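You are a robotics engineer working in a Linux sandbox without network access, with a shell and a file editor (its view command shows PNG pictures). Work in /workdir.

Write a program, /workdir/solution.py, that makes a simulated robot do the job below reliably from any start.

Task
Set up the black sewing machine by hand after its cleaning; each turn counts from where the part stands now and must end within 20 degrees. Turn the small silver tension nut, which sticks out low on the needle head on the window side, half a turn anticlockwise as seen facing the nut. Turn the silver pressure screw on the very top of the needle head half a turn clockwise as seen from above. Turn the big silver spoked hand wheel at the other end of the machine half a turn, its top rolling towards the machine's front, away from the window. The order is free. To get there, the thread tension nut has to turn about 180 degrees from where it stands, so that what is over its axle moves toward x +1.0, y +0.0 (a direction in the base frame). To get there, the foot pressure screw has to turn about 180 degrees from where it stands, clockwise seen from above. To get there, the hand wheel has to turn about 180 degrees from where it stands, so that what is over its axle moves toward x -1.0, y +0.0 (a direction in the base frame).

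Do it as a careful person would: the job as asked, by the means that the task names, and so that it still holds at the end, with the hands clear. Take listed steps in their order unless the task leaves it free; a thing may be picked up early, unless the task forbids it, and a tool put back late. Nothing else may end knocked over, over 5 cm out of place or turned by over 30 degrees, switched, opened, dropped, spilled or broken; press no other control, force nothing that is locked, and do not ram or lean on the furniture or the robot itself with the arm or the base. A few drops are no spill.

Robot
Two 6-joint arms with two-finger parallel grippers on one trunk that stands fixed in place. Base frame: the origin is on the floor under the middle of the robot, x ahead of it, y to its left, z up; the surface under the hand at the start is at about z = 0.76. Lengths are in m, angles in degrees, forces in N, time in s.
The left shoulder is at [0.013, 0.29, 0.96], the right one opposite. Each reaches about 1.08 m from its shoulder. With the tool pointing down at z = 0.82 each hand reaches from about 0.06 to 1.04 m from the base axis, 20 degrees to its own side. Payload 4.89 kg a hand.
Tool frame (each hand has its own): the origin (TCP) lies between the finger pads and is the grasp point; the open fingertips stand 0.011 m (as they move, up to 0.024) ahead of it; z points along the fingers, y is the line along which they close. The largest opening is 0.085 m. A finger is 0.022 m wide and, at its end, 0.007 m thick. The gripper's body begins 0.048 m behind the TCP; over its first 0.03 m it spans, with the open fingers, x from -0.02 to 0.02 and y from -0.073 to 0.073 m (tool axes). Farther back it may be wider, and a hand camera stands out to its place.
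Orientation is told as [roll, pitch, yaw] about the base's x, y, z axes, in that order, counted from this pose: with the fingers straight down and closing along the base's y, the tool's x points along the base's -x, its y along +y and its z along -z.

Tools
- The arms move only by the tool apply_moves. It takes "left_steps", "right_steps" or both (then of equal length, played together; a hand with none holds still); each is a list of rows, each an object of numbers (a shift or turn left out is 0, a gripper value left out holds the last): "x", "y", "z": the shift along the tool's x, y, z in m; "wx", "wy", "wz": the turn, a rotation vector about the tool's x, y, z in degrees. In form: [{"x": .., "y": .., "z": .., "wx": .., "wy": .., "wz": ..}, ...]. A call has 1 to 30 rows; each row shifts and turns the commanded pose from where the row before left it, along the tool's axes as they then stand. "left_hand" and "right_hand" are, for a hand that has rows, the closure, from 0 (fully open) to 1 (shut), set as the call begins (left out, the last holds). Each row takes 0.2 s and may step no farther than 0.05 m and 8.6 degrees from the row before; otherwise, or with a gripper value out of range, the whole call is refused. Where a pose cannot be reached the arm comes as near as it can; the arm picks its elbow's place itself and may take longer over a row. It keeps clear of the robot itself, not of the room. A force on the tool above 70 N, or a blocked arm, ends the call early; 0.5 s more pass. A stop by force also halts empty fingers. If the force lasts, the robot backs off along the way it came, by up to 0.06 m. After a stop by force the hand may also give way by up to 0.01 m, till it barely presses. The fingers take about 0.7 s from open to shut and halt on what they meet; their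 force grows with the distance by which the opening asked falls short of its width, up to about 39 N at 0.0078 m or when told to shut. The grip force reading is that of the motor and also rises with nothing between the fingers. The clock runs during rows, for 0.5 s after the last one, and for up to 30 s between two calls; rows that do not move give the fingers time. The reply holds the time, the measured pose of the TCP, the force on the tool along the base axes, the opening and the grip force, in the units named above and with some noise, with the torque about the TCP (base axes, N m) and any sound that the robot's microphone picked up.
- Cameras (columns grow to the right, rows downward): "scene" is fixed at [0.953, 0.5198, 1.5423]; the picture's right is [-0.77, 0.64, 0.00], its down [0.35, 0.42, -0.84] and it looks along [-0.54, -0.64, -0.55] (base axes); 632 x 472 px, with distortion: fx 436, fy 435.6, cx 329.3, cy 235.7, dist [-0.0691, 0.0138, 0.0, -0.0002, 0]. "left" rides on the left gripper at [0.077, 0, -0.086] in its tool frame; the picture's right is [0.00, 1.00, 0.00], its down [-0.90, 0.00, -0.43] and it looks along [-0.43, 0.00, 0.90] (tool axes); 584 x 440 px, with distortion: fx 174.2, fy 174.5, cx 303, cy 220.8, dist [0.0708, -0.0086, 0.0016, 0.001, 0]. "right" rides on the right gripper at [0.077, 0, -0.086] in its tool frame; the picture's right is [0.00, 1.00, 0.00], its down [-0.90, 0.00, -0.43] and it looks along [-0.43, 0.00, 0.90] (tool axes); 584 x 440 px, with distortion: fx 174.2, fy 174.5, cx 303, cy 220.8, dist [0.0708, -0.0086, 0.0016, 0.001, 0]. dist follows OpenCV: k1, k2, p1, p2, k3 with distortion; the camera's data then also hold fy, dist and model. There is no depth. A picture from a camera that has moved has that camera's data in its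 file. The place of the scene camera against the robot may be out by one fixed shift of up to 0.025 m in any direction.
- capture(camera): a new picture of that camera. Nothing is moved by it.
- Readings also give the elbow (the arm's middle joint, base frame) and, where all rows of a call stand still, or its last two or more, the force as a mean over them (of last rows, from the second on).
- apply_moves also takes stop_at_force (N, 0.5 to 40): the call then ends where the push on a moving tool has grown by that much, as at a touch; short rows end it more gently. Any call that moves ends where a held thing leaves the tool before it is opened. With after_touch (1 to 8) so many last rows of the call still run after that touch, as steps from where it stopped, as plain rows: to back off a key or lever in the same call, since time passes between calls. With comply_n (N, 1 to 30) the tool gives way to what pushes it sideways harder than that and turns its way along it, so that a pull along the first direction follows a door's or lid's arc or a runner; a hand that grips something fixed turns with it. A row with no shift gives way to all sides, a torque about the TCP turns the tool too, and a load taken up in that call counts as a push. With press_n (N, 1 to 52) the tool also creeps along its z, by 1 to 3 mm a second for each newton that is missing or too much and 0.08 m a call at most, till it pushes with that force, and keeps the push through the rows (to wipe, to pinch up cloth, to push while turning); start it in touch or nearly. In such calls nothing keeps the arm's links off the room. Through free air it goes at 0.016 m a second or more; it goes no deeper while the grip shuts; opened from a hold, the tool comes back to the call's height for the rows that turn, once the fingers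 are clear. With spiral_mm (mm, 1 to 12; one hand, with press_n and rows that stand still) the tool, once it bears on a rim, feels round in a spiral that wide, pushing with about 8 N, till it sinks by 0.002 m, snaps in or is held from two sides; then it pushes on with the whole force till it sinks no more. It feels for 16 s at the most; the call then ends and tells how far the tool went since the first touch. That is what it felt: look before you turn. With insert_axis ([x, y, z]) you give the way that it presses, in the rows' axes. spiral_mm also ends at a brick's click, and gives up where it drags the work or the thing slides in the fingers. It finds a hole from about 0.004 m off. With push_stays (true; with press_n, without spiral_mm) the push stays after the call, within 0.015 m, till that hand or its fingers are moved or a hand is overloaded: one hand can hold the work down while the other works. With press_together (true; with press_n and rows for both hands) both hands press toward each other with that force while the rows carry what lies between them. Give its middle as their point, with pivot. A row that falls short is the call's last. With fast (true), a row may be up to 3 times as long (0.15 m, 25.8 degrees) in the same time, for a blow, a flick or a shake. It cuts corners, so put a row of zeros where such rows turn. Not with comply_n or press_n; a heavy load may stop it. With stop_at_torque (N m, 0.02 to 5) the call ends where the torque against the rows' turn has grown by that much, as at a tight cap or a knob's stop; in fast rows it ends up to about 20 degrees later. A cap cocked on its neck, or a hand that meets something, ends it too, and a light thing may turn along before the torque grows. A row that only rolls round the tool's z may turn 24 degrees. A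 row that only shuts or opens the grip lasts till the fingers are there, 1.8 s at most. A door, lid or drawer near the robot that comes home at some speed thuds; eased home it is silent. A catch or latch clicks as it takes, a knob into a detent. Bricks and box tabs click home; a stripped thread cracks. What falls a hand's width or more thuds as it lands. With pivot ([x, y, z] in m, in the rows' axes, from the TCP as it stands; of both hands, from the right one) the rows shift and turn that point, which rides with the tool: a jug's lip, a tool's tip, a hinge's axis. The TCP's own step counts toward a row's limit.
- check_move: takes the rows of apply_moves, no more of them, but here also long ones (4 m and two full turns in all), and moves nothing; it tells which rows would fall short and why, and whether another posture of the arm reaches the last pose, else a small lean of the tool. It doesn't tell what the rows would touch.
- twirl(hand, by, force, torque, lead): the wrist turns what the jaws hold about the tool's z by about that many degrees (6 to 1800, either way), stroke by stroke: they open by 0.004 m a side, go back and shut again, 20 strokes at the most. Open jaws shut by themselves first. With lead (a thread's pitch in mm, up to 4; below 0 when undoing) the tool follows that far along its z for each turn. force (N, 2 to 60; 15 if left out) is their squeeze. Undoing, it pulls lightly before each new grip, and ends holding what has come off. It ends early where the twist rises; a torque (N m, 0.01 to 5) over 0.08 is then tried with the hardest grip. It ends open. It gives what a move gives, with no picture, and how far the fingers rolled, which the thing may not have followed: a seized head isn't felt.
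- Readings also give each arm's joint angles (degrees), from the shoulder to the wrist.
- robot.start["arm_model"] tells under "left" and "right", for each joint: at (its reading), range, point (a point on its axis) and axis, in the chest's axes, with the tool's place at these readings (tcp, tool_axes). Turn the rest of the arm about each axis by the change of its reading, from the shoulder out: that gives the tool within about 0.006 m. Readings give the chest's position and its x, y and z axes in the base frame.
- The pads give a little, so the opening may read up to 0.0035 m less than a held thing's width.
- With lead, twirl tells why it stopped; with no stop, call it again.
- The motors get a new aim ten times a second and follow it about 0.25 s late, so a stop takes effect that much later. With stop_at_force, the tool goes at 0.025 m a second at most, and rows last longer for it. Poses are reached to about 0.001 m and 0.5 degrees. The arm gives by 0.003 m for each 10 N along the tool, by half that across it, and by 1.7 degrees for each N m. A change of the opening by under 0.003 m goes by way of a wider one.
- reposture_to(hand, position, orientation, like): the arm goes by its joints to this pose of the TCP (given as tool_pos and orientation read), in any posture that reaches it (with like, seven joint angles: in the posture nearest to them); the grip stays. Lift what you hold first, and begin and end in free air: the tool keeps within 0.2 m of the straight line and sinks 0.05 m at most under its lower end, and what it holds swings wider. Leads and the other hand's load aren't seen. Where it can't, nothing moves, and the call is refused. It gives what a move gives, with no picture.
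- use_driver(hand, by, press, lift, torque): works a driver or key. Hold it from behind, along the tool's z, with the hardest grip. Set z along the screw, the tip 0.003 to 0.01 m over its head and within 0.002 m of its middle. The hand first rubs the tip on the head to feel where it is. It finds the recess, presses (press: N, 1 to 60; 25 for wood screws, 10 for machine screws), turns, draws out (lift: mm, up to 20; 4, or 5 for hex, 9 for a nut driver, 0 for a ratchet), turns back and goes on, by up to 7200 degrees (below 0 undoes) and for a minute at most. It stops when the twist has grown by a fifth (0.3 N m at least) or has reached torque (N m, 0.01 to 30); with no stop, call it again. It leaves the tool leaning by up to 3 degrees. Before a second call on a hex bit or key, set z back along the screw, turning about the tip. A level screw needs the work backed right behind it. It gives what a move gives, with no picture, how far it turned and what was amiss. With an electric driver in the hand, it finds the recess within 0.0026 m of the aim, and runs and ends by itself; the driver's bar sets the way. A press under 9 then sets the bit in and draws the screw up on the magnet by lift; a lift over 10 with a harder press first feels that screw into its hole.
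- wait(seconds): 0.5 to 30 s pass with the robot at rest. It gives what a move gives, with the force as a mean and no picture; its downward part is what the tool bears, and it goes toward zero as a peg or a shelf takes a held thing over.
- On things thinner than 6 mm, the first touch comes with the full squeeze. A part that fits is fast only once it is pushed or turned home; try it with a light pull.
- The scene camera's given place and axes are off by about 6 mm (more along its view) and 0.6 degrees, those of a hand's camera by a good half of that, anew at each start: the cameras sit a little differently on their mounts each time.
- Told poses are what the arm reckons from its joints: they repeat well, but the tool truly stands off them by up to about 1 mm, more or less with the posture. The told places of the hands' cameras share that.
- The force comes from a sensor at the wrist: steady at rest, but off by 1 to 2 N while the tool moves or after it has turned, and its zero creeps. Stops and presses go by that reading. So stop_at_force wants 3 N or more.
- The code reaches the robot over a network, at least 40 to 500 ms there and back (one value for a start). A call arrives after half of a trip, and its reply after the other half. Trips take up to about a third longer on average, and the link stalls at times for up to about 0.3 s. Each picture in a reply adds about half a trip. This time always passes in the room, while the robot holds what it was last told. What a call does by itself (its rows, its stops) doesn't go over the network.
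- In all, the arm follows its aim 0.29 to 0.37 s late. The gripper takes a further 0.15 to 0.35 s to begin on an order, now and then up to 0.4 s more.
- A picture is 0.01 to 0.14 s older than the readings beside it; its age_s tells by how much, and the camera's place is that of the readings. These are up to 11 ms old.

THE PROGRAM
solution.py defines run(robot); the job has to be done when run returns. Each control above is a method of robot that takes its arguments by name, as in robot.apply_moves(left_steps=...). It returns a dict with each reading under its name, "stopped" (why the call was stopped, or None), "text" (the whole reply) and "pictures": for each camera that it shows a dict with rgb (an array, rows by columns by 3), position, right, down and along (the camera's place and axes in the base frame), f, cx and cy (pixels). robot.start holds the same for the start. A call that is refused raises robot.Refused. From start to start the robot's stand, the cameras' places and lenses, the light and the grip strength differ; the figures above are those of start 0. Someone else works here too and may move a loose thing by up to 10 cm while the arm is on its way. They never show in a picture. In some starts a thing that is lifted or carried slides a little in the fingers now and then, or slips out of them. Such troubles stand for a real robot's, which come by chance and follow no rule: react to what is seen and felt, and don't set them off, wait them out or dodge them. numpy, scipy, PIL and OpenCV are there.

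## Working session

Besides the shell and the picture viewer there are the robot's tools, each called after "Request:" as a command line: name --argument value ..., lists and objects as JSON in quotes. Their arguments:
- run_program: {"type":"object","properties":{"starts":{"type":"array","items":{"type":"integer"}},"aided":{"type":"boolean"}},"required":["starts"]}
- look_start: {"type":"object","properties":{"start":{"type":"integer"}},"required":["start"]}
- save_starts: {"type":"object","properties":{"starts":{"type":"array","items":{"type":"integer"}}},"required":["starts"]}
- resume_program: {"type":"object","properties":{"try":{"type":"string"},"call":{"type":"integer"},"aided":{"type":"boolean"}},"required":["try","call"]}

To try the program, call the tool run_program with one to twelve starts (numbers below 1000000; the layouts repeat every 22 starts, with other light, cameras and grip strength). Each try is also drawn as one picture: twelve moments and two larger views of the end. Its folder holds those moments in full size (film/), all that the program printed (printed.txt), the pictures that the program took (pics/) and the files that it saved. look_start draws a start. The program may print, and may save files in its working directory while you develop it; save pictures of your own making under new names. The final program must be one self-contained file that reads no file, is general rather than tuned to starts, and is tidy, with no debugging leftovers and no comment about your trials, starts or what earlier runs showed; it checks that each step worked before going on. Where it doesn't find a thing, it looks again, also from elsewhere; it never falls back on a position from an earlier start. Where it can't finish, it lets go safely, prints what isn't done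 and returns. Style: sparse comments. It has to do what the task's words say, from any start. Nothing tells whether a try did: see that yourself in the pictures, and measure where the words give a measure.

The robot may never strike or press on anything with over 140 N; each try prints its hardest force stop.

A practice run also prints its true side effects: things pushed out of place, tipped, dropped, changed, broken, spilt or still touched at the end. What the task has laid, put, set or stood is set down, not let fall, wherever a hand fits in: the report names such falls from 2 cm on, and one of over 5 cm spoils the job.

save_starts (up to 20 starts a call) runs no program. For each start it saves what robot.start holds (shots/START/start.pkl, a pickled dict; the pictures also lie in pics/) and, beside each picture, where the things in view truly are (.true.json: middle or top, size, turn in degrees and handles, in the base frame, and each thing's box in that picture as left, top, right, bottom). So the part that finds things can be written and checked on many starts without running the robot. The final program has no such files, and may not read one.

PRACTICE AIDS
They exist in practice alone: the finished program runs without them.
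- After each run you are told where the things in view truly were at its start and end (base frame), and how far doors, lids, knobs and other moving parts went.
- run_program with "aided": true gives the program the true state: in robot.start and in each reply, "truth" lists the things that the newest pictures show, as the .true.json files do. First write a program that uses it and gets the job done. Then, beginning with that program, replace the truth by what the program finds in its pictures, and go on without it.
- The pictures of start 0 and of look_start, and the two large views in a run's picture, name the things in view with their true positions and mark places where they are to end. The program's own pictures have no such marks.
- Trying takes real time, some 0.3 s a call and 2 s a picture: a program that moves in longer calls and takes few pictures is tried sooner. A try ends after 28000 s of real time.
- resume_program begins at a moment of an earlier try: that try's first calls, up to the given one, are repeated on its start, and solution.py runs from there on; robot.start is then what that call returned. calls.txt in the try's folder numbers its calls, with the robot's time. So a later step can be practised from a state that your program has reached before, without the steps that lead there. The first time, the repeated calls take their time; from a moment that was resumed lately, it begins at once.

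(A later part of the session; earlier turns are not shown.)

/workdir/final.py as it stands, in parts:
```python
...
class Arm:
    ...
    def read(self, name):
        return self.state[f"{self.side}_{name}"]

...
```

```bash
cd /workdir && ls && wc -l final.py && cat final.py
```

```text
air.py
devtail.py
ds.py
faults.py
final.py
lib0.py
per.py
pics
runs
shots
solution.py
start0
t1.py
t2.py
t3.py
t4.py
t5.py
t6.py
t7.py
t8.py
t9.py
tab.py
vw.py
493 final.py
"""Gives half a turn each to a sewing machine's hand wheel, pressure screw and tension nut."""
import cv2
import numpy as np
from scipy.ndimage import gaussian_filter1d
from scipy.spatial.transform import Rotation

X, Y, Z = np.eye(3)
DOWN = np.diag([-1.0, 1.0, -1.0])
WIDE_OPEN = 0.085
FINGERTIP = 0.024
TABLE = 0.76
HALF_TURN = 180
TOLERANCE = 8
BASE_SCORE = 0.25

# The machine's build, from the middle of its base's top; x to the window, y to the needle head.
BASE_HALF = (0.115, 0.245)
BASE_HEIGHT = 0.06
WHEEL = np.array([-0.005, -0.181, 0.158])
RIM_RADIUS, RIM_HALF_WIDTH, RIM_EDGES = 0.0564, 0.007, (0.0515, 0.062)
KNOB_RADIUS, KNOB_STANDS_OUT = 0.0185, 0.015
SCREW = np.array([0.009, 0.137, 0.205])
SCREW_RADIUS, SCREW_HOLE = 0.0083, 0.0038
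NUT = SCREW + [0.027, 0.033, -0.113]
NUT_RADIUS, STUD_STANDS_OUT = 0.006, 0.0025
DISC_RADIUS, DISC_LIES_BACK = 0.011, 0.018

# Hand places for a search, given for the left hand.
LOOKOUTS = ((0.5, 0.1, 1.25), (0.5, 0.4, 1.25), (0.3, 0.25, 1.35))


class Trouble(Exception):
    pass


def rot(axis, degrees):
    return Rotation.from_rotvec(axis * np.radians(degrees)).as_matrix()


def frame(z, x):
    x = x - z * (x @ z)
    x = x / np.linalg.norm(x)
    return np.column_stack([x, np.cross(z, x), z])


def difference(a, b):
    """Shift and turn (degrees) from pose a to pose b, in a's axes."""
    return a[1].T @ (b[0] - a[0]), Rotation.from_matrix(a[1].T @ b[1]).as_rotvec(degrees=True)


def gap(a, b):
    shift, turn = difference(a, b)
    return np.linalg.norm(shift) + 0.001 * np.linalg.norm(turn)


def between(a, b, count):
    shift, turn = difference(a, b)
    return [(a[0] + a[1] @ shift * t, a[1] @ Rotation.from_rotvec(turn * t, degrees=True).as_matrix())
            for t in np.arange(1, count + 1) / count]


def wrap(angle, period):
    return (angle + period / 2) % period - period / 2


def rectify(pic, image, centre, u, v, half_u, half_v, step):
    """The image laid onto the plane through centre along u and v, and where that plane is in view."""
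    nu, nv = round(half_u / step), round(half_v / step)
    a, b = np.meshgrid(np.arange(-nu, nu + 1) * step, np.arange(-nv, nv + 1) * step)
    ray = centre - pic["position"] + a[..., None] * u + b[..., None] * v
    depth = ray @ pic["along"]
    x, y = (ray @ pic[side] / np.maximum(depth, 1e-3) for side in ("right", "down"))
    k1, k2, p1, p2, k3 = pic["dist"]
    r = x * x + y * y
    gain = 1 + r * (k1 + r * (k2 + r * k3))
    col = pic["f"] * (x * gain + 2 * p1 * x * y + p2 * (r + 2 * x * x)) + pic["cx"]
    row = pic["fy"] * (y * gain + p1 * (r + 2 * y * y) + 2 * p2 * x * y) + pic["cy"]
    seen = (depth > 0) & (r < 4) & (col > 0) & (row > 0) & (col < image.shape[1] - 1) & (row < image.shape[0] - 1)
    maps = (np.where(seen, m, -9).astype(np.float32) for m in (col, row))
    return cv2.remap(image, *maps, cv2.INTER_CUBIC), seen


def tone(pic):
    return np.sqrt(pic["rgb"].astype(np.float32) / 255)


def peak(score, step):
    """Offset of the best score from the map's middle, and that score."""
    def refine(line, k):
        if 0 < k < len(line) - 1:
            a, b, c = line[k - 1:k + 2]
            k = k + 0.5 * (a - c) / min(a - 2 * b + c, -1e-9)
        return (k - len(line) // 2) * step

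    j, i = np.unravel_index(score.argmax(), score.shape)
    return refine(score[j], i), refine(score[:, i], j), float(score[j, i])


def find_base(pic, around, reach, yaws):
    """The wooden base, a rectangle warmer in colour than what lies round it: score, middle and yaw."""
    step, band = 0.0025, 3
    rgb = pic["rgb"].astype(np.float32)
    warmth = cv2.GaussianBlur((rgb[..., 0] - rgb[..., 2]) / (rgb[..., 0] + rgb[..., 2] + 30), (0, 0), 0.7)
    hx, hy = (round(half / step) for half in BASE_HALF)
    margin = 3 * band
    found = []
    for yaw in yaws:
        u, v, _ = rot(Z, yaw).T
        top, seen = rectify(pic, warmth, around, u, v, reach + (hx + margin) * step, reach + (hy + margin) * step, step)
        sides = []
        for axis, half, strip in ((1, hx, (2 * band + 1, 2 * hy + 1)), (0, hy, (2 * hx + 1, 2 * band + 1))):
            mean, cover = cv2.blur(top, strip), cv2.blur(seen.astype(np.float32), strip)
            for sign in (-1, 1):
                inner, outer = sign * (half - band), sign * (half + band)
                edge = np.roll(mean, inner, axis) - np.roll(mean, outer, axis)
                sides.append(np.maximum(edge, 0) * (np.roll(cover, outer, axis) > 0.6))
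        score = np.sqrt(sides).mean(0) ** 2
        a, b, best = peak(score[hy + margin:-hy - margin, hx + margin:-hx - margin], step)
        found.append((best, around + a * u + b * v, yaw))
    return max(found, key=lambda f: f[0])


def circles(pic, centre, u, v, radii, reach, step, dark_inside=False):
    """For each place of a plane, how well the edges round it follow circles of these radii."""
    order = 1 if dark_inside else 2
    n = int(max(radii) / step) + 4
    a, b = np.meshgrid(np.arange(-n, n + 1), np.arange(-n, n + 1))
    band = sum(np.exp(-0.5 * (np.hypot(a, b) - r / step) ** 2) / r for r in radii)
    kernel = band / band.sum() * np.exp(1j * order * np.arctan2(b, a))
    half = (round(reach / step) + n) * step
    flat = cv2.GaussianBlur(rectify(pic, tone(pic), centre, u, v, half, half, step)[0], (0, 0), 0.8)
    gv, gu = np.gradient(flat, axis=(0, 1))
    edges = ((gu + 1j * gv) ** order).mean(2) / ((gu * gu + gv * gv).mean(2) + 0.015 ** 2) ** (order / 2)
    return sum(cv2.matchTemplate(part(edges).astype(np.float32), part(kernel).astype(np.float32), cv2.TM_CCORR)
               for part in (np.real, np.imag))


def agree(pics, places, u, v):
    """One place from views at several rolls; the camera's mounting error rolls along and drops out."""
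    seen = np.array([complex(p @ u, p @ v) for p in places])
    roll = np.exp(1j * np.array([np.arctan2(pic["right"] @ v, pic["right"] @ u) for pic in pics]))
    model = np.column_stack([np.ones(len(pics)), roll])
    fit = np.linalg.lstsq(model, seen, rcond=None)[0]
    if abs(model @ fit - seen).max() > 0.0025:
        raise Trouble("the views disagree")
    shift = fit[0] - seen[0]
    return places[0] + shift.real * u + shift.imag * v


def find_wheel(pics, guess, axes):
    """The wheel's middle as each picture shows it."""
    u, along, v = axes.T
    step, reach = 0.001, 0.025
    fits = []
    for depth in np.arange(-0.02, 0.021, 0.002):
        centre = guess + depth * along
        peaks = [peak(0.7 * circles(pic, centre, u, v, RIM_EDGES, reach, step)
                      + 0.3 * circles(pic, centre - KNOB_STANDS_OUT * along, u, v, [KNOB_RADIUS], reach, step), step)
                 for pic in pics]
        fits.append((np.mean([p[2] for p in peaks]), [centre + a * u + b * v for a, b, _ in peaks]))
    score, places = max(fits, key=lambda f: f[0])
    if score < 0.4:
        raise Trouble("the wheel is not in sight")
    return places


def find_spokes(pics, places, axes):
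    """Angle of one of the six dark spokes, from the window side over the top."""
    step, half = 0.0005, 0.05
    ring = np.outer(np.arange(0.034, 0.047, 0.001), np.exp(1j * np.radians(np.arange(360))))
    maps = [((half + part) / step).astype(np.float32) for part in (ring.real, ring.imag)]
    profile = 0
    for pic, place in zip(pics, places):
        flat = rectify(pic, tone(pic), place, axes[:, 0], axes[:, 2], half, half, step)[0].mean(2)
        profile += cv2.remap(flat, *maps, cv2.INTER_LINEAR).reshape(-1, 60).mean(0)
    return int(gaussian_filter1d(profile, 3, mode="wrap").argmin())


def find_screw(pics, guess):
    """The screw's top, a bright ring round a dark hole, as each picture shows it."""
    step, reach = 0.0005, 0.03
    places = []
    for pic in pics:
        a, b, score = peak((circles(pic, guess, X, Y, [SCREW_HOLE], reach, step, dark_inside=True)
                            + circles(pic, guess, X, Y, [SCREW_RADIUS], reach, step)) / 2, step)
        if score < 0.55:
            raise Trouble("the screw is not in sight")
        places.append(guess + a * X + b * Y)
    return places


def find_nut(pics, guess, axes, mount_error):
    """The middle of the nut's face, in front of the tension discs, from all pictures together."""
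    u, along, v = axes.T
    step, reach = 0.0005, 0.01
    pics = [dict(pic, position=pic["position"] - pic["tool_axes"] @ mount_error) for pic in pics]
    a, b, score = peak(np.mean([0.7 * circles(pic, guess, u, v, [NUT_RADIUS], reach, step)
                                + 0.3 * circles(pic, guess - DISC_LIES_BACK * along, u, v, [DISC_RADIUS], reach, step)
                                for pic in pics], 0), step)
    if score < 0.23:
        raise Trouble("the nut is not in sight")
    return guess + a * u + b * v


class Axle:
    """Hand poses at a part. Angles count the way the part has to turn, depths from its centre to the fingertips."""

    def __init__(self, centre, axes, sense):
        self.centre, self.axes, self.sense = centre, axes, sense
        self.into = axes[:, 2]
        self.radius = 0

    def pose(self, angle, depth):
        axes = self.axes @ rot(Z, self.sense * angle)
        return self.centre + (depth - FINGERTIP) * self.into - self.radius * axes[:, 1], axes

    def arc(self, start, end, depth, step=8):
        count = int(abs(end - start) / step) + 1
        return [self.pose(angle, depth) for angle in np.linspace(start, end, count + 1)[1:]]

    def angle(self, pose):
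        x = self.axes.T @ pose[1][:, 0]
        return self.sense * np.degrees(np.arctan2(x[1], x[0]))

    def depth(self, pose):
        return (pose[0] - self.centre) @ self.into + FINGERTIP


class Arm:
    def __init__(self, robot, side):
        self.robot, self.side, self.state = robot, side, robot.start
        self.aim = self.pose()
        self.way_out = [self.aim]
        self.release = None

    def read(self, name):
        return self.state[f"{self.side}_{name}"]

    def pose(self):
        turn = Rotation.from_euler("xyz", self.read("orientation"), degrees=True)
        return np.array(self.read("tool_pos")), turn.as_matrix() @ DOWN

    def look(self):
        return dict(self.robot.capture(camera=self.side)["pictures"][self.side], tool_axes=self.pose()[1])

    def follow(self, path, **options):
        """Moves through the poses; False where the arm was stopped or fell short."""
        for k in range(0, len(path), 30):
            legs = list(zip([self.aim] + path[k:], path[k:k + 30]))
            rows = [dict(zip(("x", "y", "z", "wx", "wy", "wz"), np.hstack(difference(*leg)).tolist())) for leg in legs]
            self.state = self.robot.apply_moves(**{f"{self.side}_steps": rows}, **options)
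            self.aim, now = legs[-1][1], self.pose()
            if self.state["stopped"] or gap(self.aim, now) > 0.012:
                near = min((p for leg in legs for p in between(*leg, 20)), key=lambda p: gap(p, now))
                self.aim = near if gap(near, now) < 0.003 else now
                return False
        return True

    def head_for(self, pose, step=0.04, **options):
        shift, turn = difference(self.aim, pose)
        count = int(max(np.linalg.norm(shift) / step, np.linalg.norm(turn) / 8)) + 1
        return self.follow(between(self.aim, pose, count), **options)

    def settle(self):
        self.follow([self.aim])
        self.aim = self.pose()

    def go(self, pose):
        for _ in range(3):
            self.head_for(pose)
            if self.state["stopped"]:
                break
            if gap(pose, self.pose()) < 0.0025:
                return
            self.settle()
        raise Trouble("the hand could not get to its place")

    def go_via(self, pose):
        self.way_out.append(pose)
        self.go(pose)

    def grip(self, opening):
        self.follow([self.aim], **{f"{self.side}_hand": 1 - opening / WIDE_OPEN})
        return self.read("grip_width")

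    def views(self, axle, depth):
        self.go(axle.pose(0, depth))
        pics = [self.look()]
        for start, end in ((0, 90), (90, -90)):
            if not self.follow(axle.arc(start, end, depth)):
                raise Trouble("the hand could not roll")
            pics.append(self.look())
        return pics

    def feel(self, axle, angle, face, slack):
        """Touches a face expected at that depth with shut fingertips and moves the axle's centre to match."""
        start = axle.pose(angle, face - slack - 0.005)
        self.go(start)
        self.grip(0)
        self.head_for(axle.pose(angle, face + slack), step=0.002, stop_at_force=4)
        touched, error = self.state["stopped"], axle.depth(self.pose()) - face
        self.go(start)
        if not touched or abs(error) > slack:
            raise Trouble("the fingertips did not meet the part where it was seen")
        axle.centre = axle.centre + error * axle.into

    def straddle(self, axle, angle, face, depth, opening):
        clear = axle.pose(angle, face - 0.006)
        self.go(clear)
        self.grip(opening)
        self.release = opening
        if not self.head_for(axle.pose(angle, depth), step=0.002, stop_at_force=6):
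            raise Trouble("the fingers are blocked beside the part")

    def stroke(self, axle, end, depth, widths, step, **stops):
        """Grips, turns to the end angle and opens; gives the degrees turned with the part in the fingers."""
        if not widths[0] < self.grip(0) < widths[1]:
            raise Trouble("the fingers did not close on the part")
        start = axle.angle(self.pose())
        self.follow(axle.arc(axle.angle(self.aim), end, depth, step), **stops)
        turned, held = axle.angle(self.pose()) - start, self.read("grip_width") > widths[0]
        self.grip(self.release)
        return turned, held

    def let_go(self):
        if self.release is not None:
            opening, self.release = self.release, None
            if self.read("grip_width") < opening - 0.002:
                self.grip(opening)
            self.head_for((self.aim[0] - 0.04 * self.aim[1][:, 2], self.aim[1]))

    def withdraw(self):
        self.let_go()
        while len(self.way_out) > 1:
            self.head_for(self.way_out.pop())
        self.grip(WIDE_OPEN)

    def park(self):
        self.head_for(self.way_out[0])


class Machine:
    def __init__(self, robot):
        self.robot = robot
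        self.origin, self.yaw = None, 0
        self.turned = {"hand wheel": 0, "pressure screw": 0, "tension nut": 0}
        self.first_spokes = None
        self.mount_error = None
        self.search(robot.start["pictures"].values())

    @property
    def axes(self):
        return rot(Z, self.yaw)

    def at(self, offset):
        return self.origin + self.axes @ offset

    def left_to_turn(self, part):
        return HALF_TURN - self.turned[part]

    def search(self, pics):
        around = np.array([0.65, 0, TABLE + BASE_HEIGHT])
        score, origin, yaw = max((find_base(pic, around, 0.5, range(-30, 31, 3)) for pic in pics), key=lambda f: f[0])
        self.origin, self.yaw = (origin, yaw) if score > BASE_SCORE else (None, 0)

    def locate(self, arm, over):
        """Fixes the machine's place from above, searching from elsewhere if it isn't there."""
        for lookout in (None, *LOOKOUTS):
            if lookout:
                arm.head_for((np.array(lookout) * [1, 1 if arm.side == "left" else -1, 1], DOWN))
                self.search([arm.look(), self.robot.capture(camera="scene")["pictures"]["scene"]])
            for _ in range(0 if self.origin is None else 3):
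                arm.head_for((self.at(over), self.axes @ DOWN))
                score, origin, yaw = find_base(arm.look(), self.origin, 0.13, self.yaw + np.arange(-6, 6.1, 0.5))
                if score < BASE_SCORE:
                    break
                steady = np.linalg.norm(origin - self.origin) < 0.04 and abs(yaw - self.yaw) < 5
                self.origin, self.yaw = origin, yaw
                if steady:
                    arm.way_out.append(arm.aim)
                    return
        raise Trouble("the machine is not in sight")

    def count_spokes(self, pics, places):
        spokes = find_spokes(pics, places, self.axes)
        if self.first_spokes is None:
            self.first_spokes = spokes
        self.turned["hand wheel"] += wrap(spokes - self.first_spokes - self.turned["hand wheel"], 60)
        return spokes

    def turn_wheel(self, arm, attempt):
        self.locate(arm, WHEEL + [0.05 - 0.02 * attempt, 0.03 * attempt, 0.22])
        u, along, v = self.axes.T
        arm.go_via((self.at(WHEEL + [0, -0.08, 0.16]), rot(Z, self.yaw - 90) @ DOWN))
        axle = Axle(self.at(WHEEL), frame(along, Z), -1)
        standoff = -0.043 - 0.005 * attempt
        viewpoint = axle.pose(0, standoff)
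        arm.go_via(viewpoint)
        pics = arm.views(axle, standoff)
        places = find_wheel(pics, axle.centre, self.axes)
        axle.centre = agree(pics, places, u, v)
        self.origin = axle.centre - self.axes @ WHEEL
        spokes = self.count_spokes(pics, places)
        todo = self.left_to_turn("hand wheel")
        if abs(todo) <= TOLERANCE:
            return

        # Start in the gap between two spokes that keeps the hand's camera over the axle, away from the bed.
        start = 10 - todo / 2
        start += wrap(spokes + 30 - start, 60)
        arm.go(axle.pose(start / 2, standoff))
        axle.radius = RIM_RADIUS
        arm.feel(axle, start, -RIM_HALF_WIDTH, 0.014)
        arm.straddle(axle, start, -RIM_HALF_WIDTH, 0.006, 0.025)
        turned, _ = arm.stroke(axle, start + todo, 0.006, (0.012, 0.02), 6.1, stop_at_force=35)
        self.turned["hand wheel"] += turned
        arm.let_go()
        arm.go(viewpoint)
        arm.grip(WIDE_OPEN)
        pics = [arm.look()]
        self.count_spokes(pics, find_wheel(pics, axle.centre, self.axes))

    def measure_head(self, arm, attempt):
        """Finds the screw's top by sight and touch, and with it the needle head and the camera's mounting error."""
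        self.mount_error = None
        self.locate(arm, SCREW + [-0.02 * attempt, -0.03 * attempt, 0.13])
        # Only near this roll do the fingers fit between the needle bar and the face plate.
        axle = Axle(self.at(SCREW), rot(Z, self.yaw + 25) @ DOWN, 1)
        pics = arm.views(axle, -0.026 - 0.008 * attempt)
        axle.centre = agree(pics, find_screw(pics, axle.centre), X, Y)
        arm.feel(axle, 0, 0, 0.008)
        places = find_screw(pics, axle.centre)
        axle.centre = agree(pics, places, X, Y)
        self.origin = axle.centre - self.axes @ SCREW
        self.mount_error = np.mean([pic["tool_axes"].T @ (p - axle.centre) for pic, p in zip(pics, places)], 0)
        return axle

    def turn_screw(self, arm, attempt):
        axle = self.measure_head(arm, attempt)
        swing, depth = 6 - attempt, 0.005
        arm.straddle(axle, 0, 0, depth, 0.0225)
        while (todo := self.left_to_turn("pressure screw")) > 2:
            arm.follow(axle.arc(axle.angle(arm.aim), -swing, depth), stop_at_torque=0.2)
            end = min(swing, axle.angle(arm.aim) + todo)
            turned, held = arm.stroke(axle, end, depth, (0.015, 0.0195), 4, stop_at_torque=0.2)
            self.turned["pressure screw"] += turned
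            if not held or turned < min(todo, swing) / 2:
                raise Trouble("the screw does not follow the fingers")

    def turn_nut(self, arm, attempt):
        if attempt or self.mount_error is None:
            self.measure_head(arm, attempt)
            arm.withdraw()
        arm.go_via((self.at(NUT + [0, 0.12, 0.17]), rot(Z, self.yaw + 90) @ DOWN))
        # A slight downward lean keeps the wrist out of its stretched, singular posture.
        axle = Axle(self.at(NUT), self.axes @ rot(X, 3) @ frame(-Y, Z), -1)
        arm.grip(0.04)
        arm.go_via(axle.pose(0, -0.07))
        pics = arm.views(axle, -0.02 - 0.005 * attempt)
        axle.centre = find_nut(pics, axle.centre, self.axes, self.mount_error)
        todo = self.left_to_turn("tension nut")
        arm.feel(axle, -todo / 2, -STUD_STANDS_OUT, 0.007)
        arm.straddle(axle, -todo / 2, -STUD_STANDS_OUT, 0.005, 0.02)
        turned, held = arm.stroke(axle, todo / 2, 0.005, (0.009, 0.0135), 6.1, stop_at_torque=0.4)
        self.turned["tension nut"] += turned
        if not held:
            raise Trouble("the nut left the fingers")


def set_up(machine, part, turn, arm):
    for attempt in range(4):
        try:
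            turn(arm, attempt)
            arm.withdraw()
            if abs(machine.left_to_turn(part)) <= TOLERANCE:
                print(f"{part}: turned {machine.turned[part]:.0f} degrees")
                return
        except (Trouble, machine.robot.Refused) as trouble:
            print(f"{part}: {trouble}")
            arm.withdraw()
            arm.settle()
    print(f"NOT DONE: the {part}, turned about {machine.turned[part]:.0f} of {HALF_TURN} degrees")


def run(robot):
    left, right = Arm(robot, "left"), Arm(robot, "right")
    machine = Machine(robot)
    # The wheel comes first: it lowers the needle bar, which stands beside the screw.
    set_up(machine, "hand wheel", machine.turn_wheel, right)
    right.park()
    set_up(machine, "pressure screw", machine.turn_screw, left)
    set_up(machine, "tension nut", machine.turn_nut, left)
    left.park()
```

```bash
cd /workdir && cp final.py solution.py && cmp final.py solution.py && python3 -c "import ast;ast.parse(open('solution.py').read());print('ok')"
```

```text
ok
```

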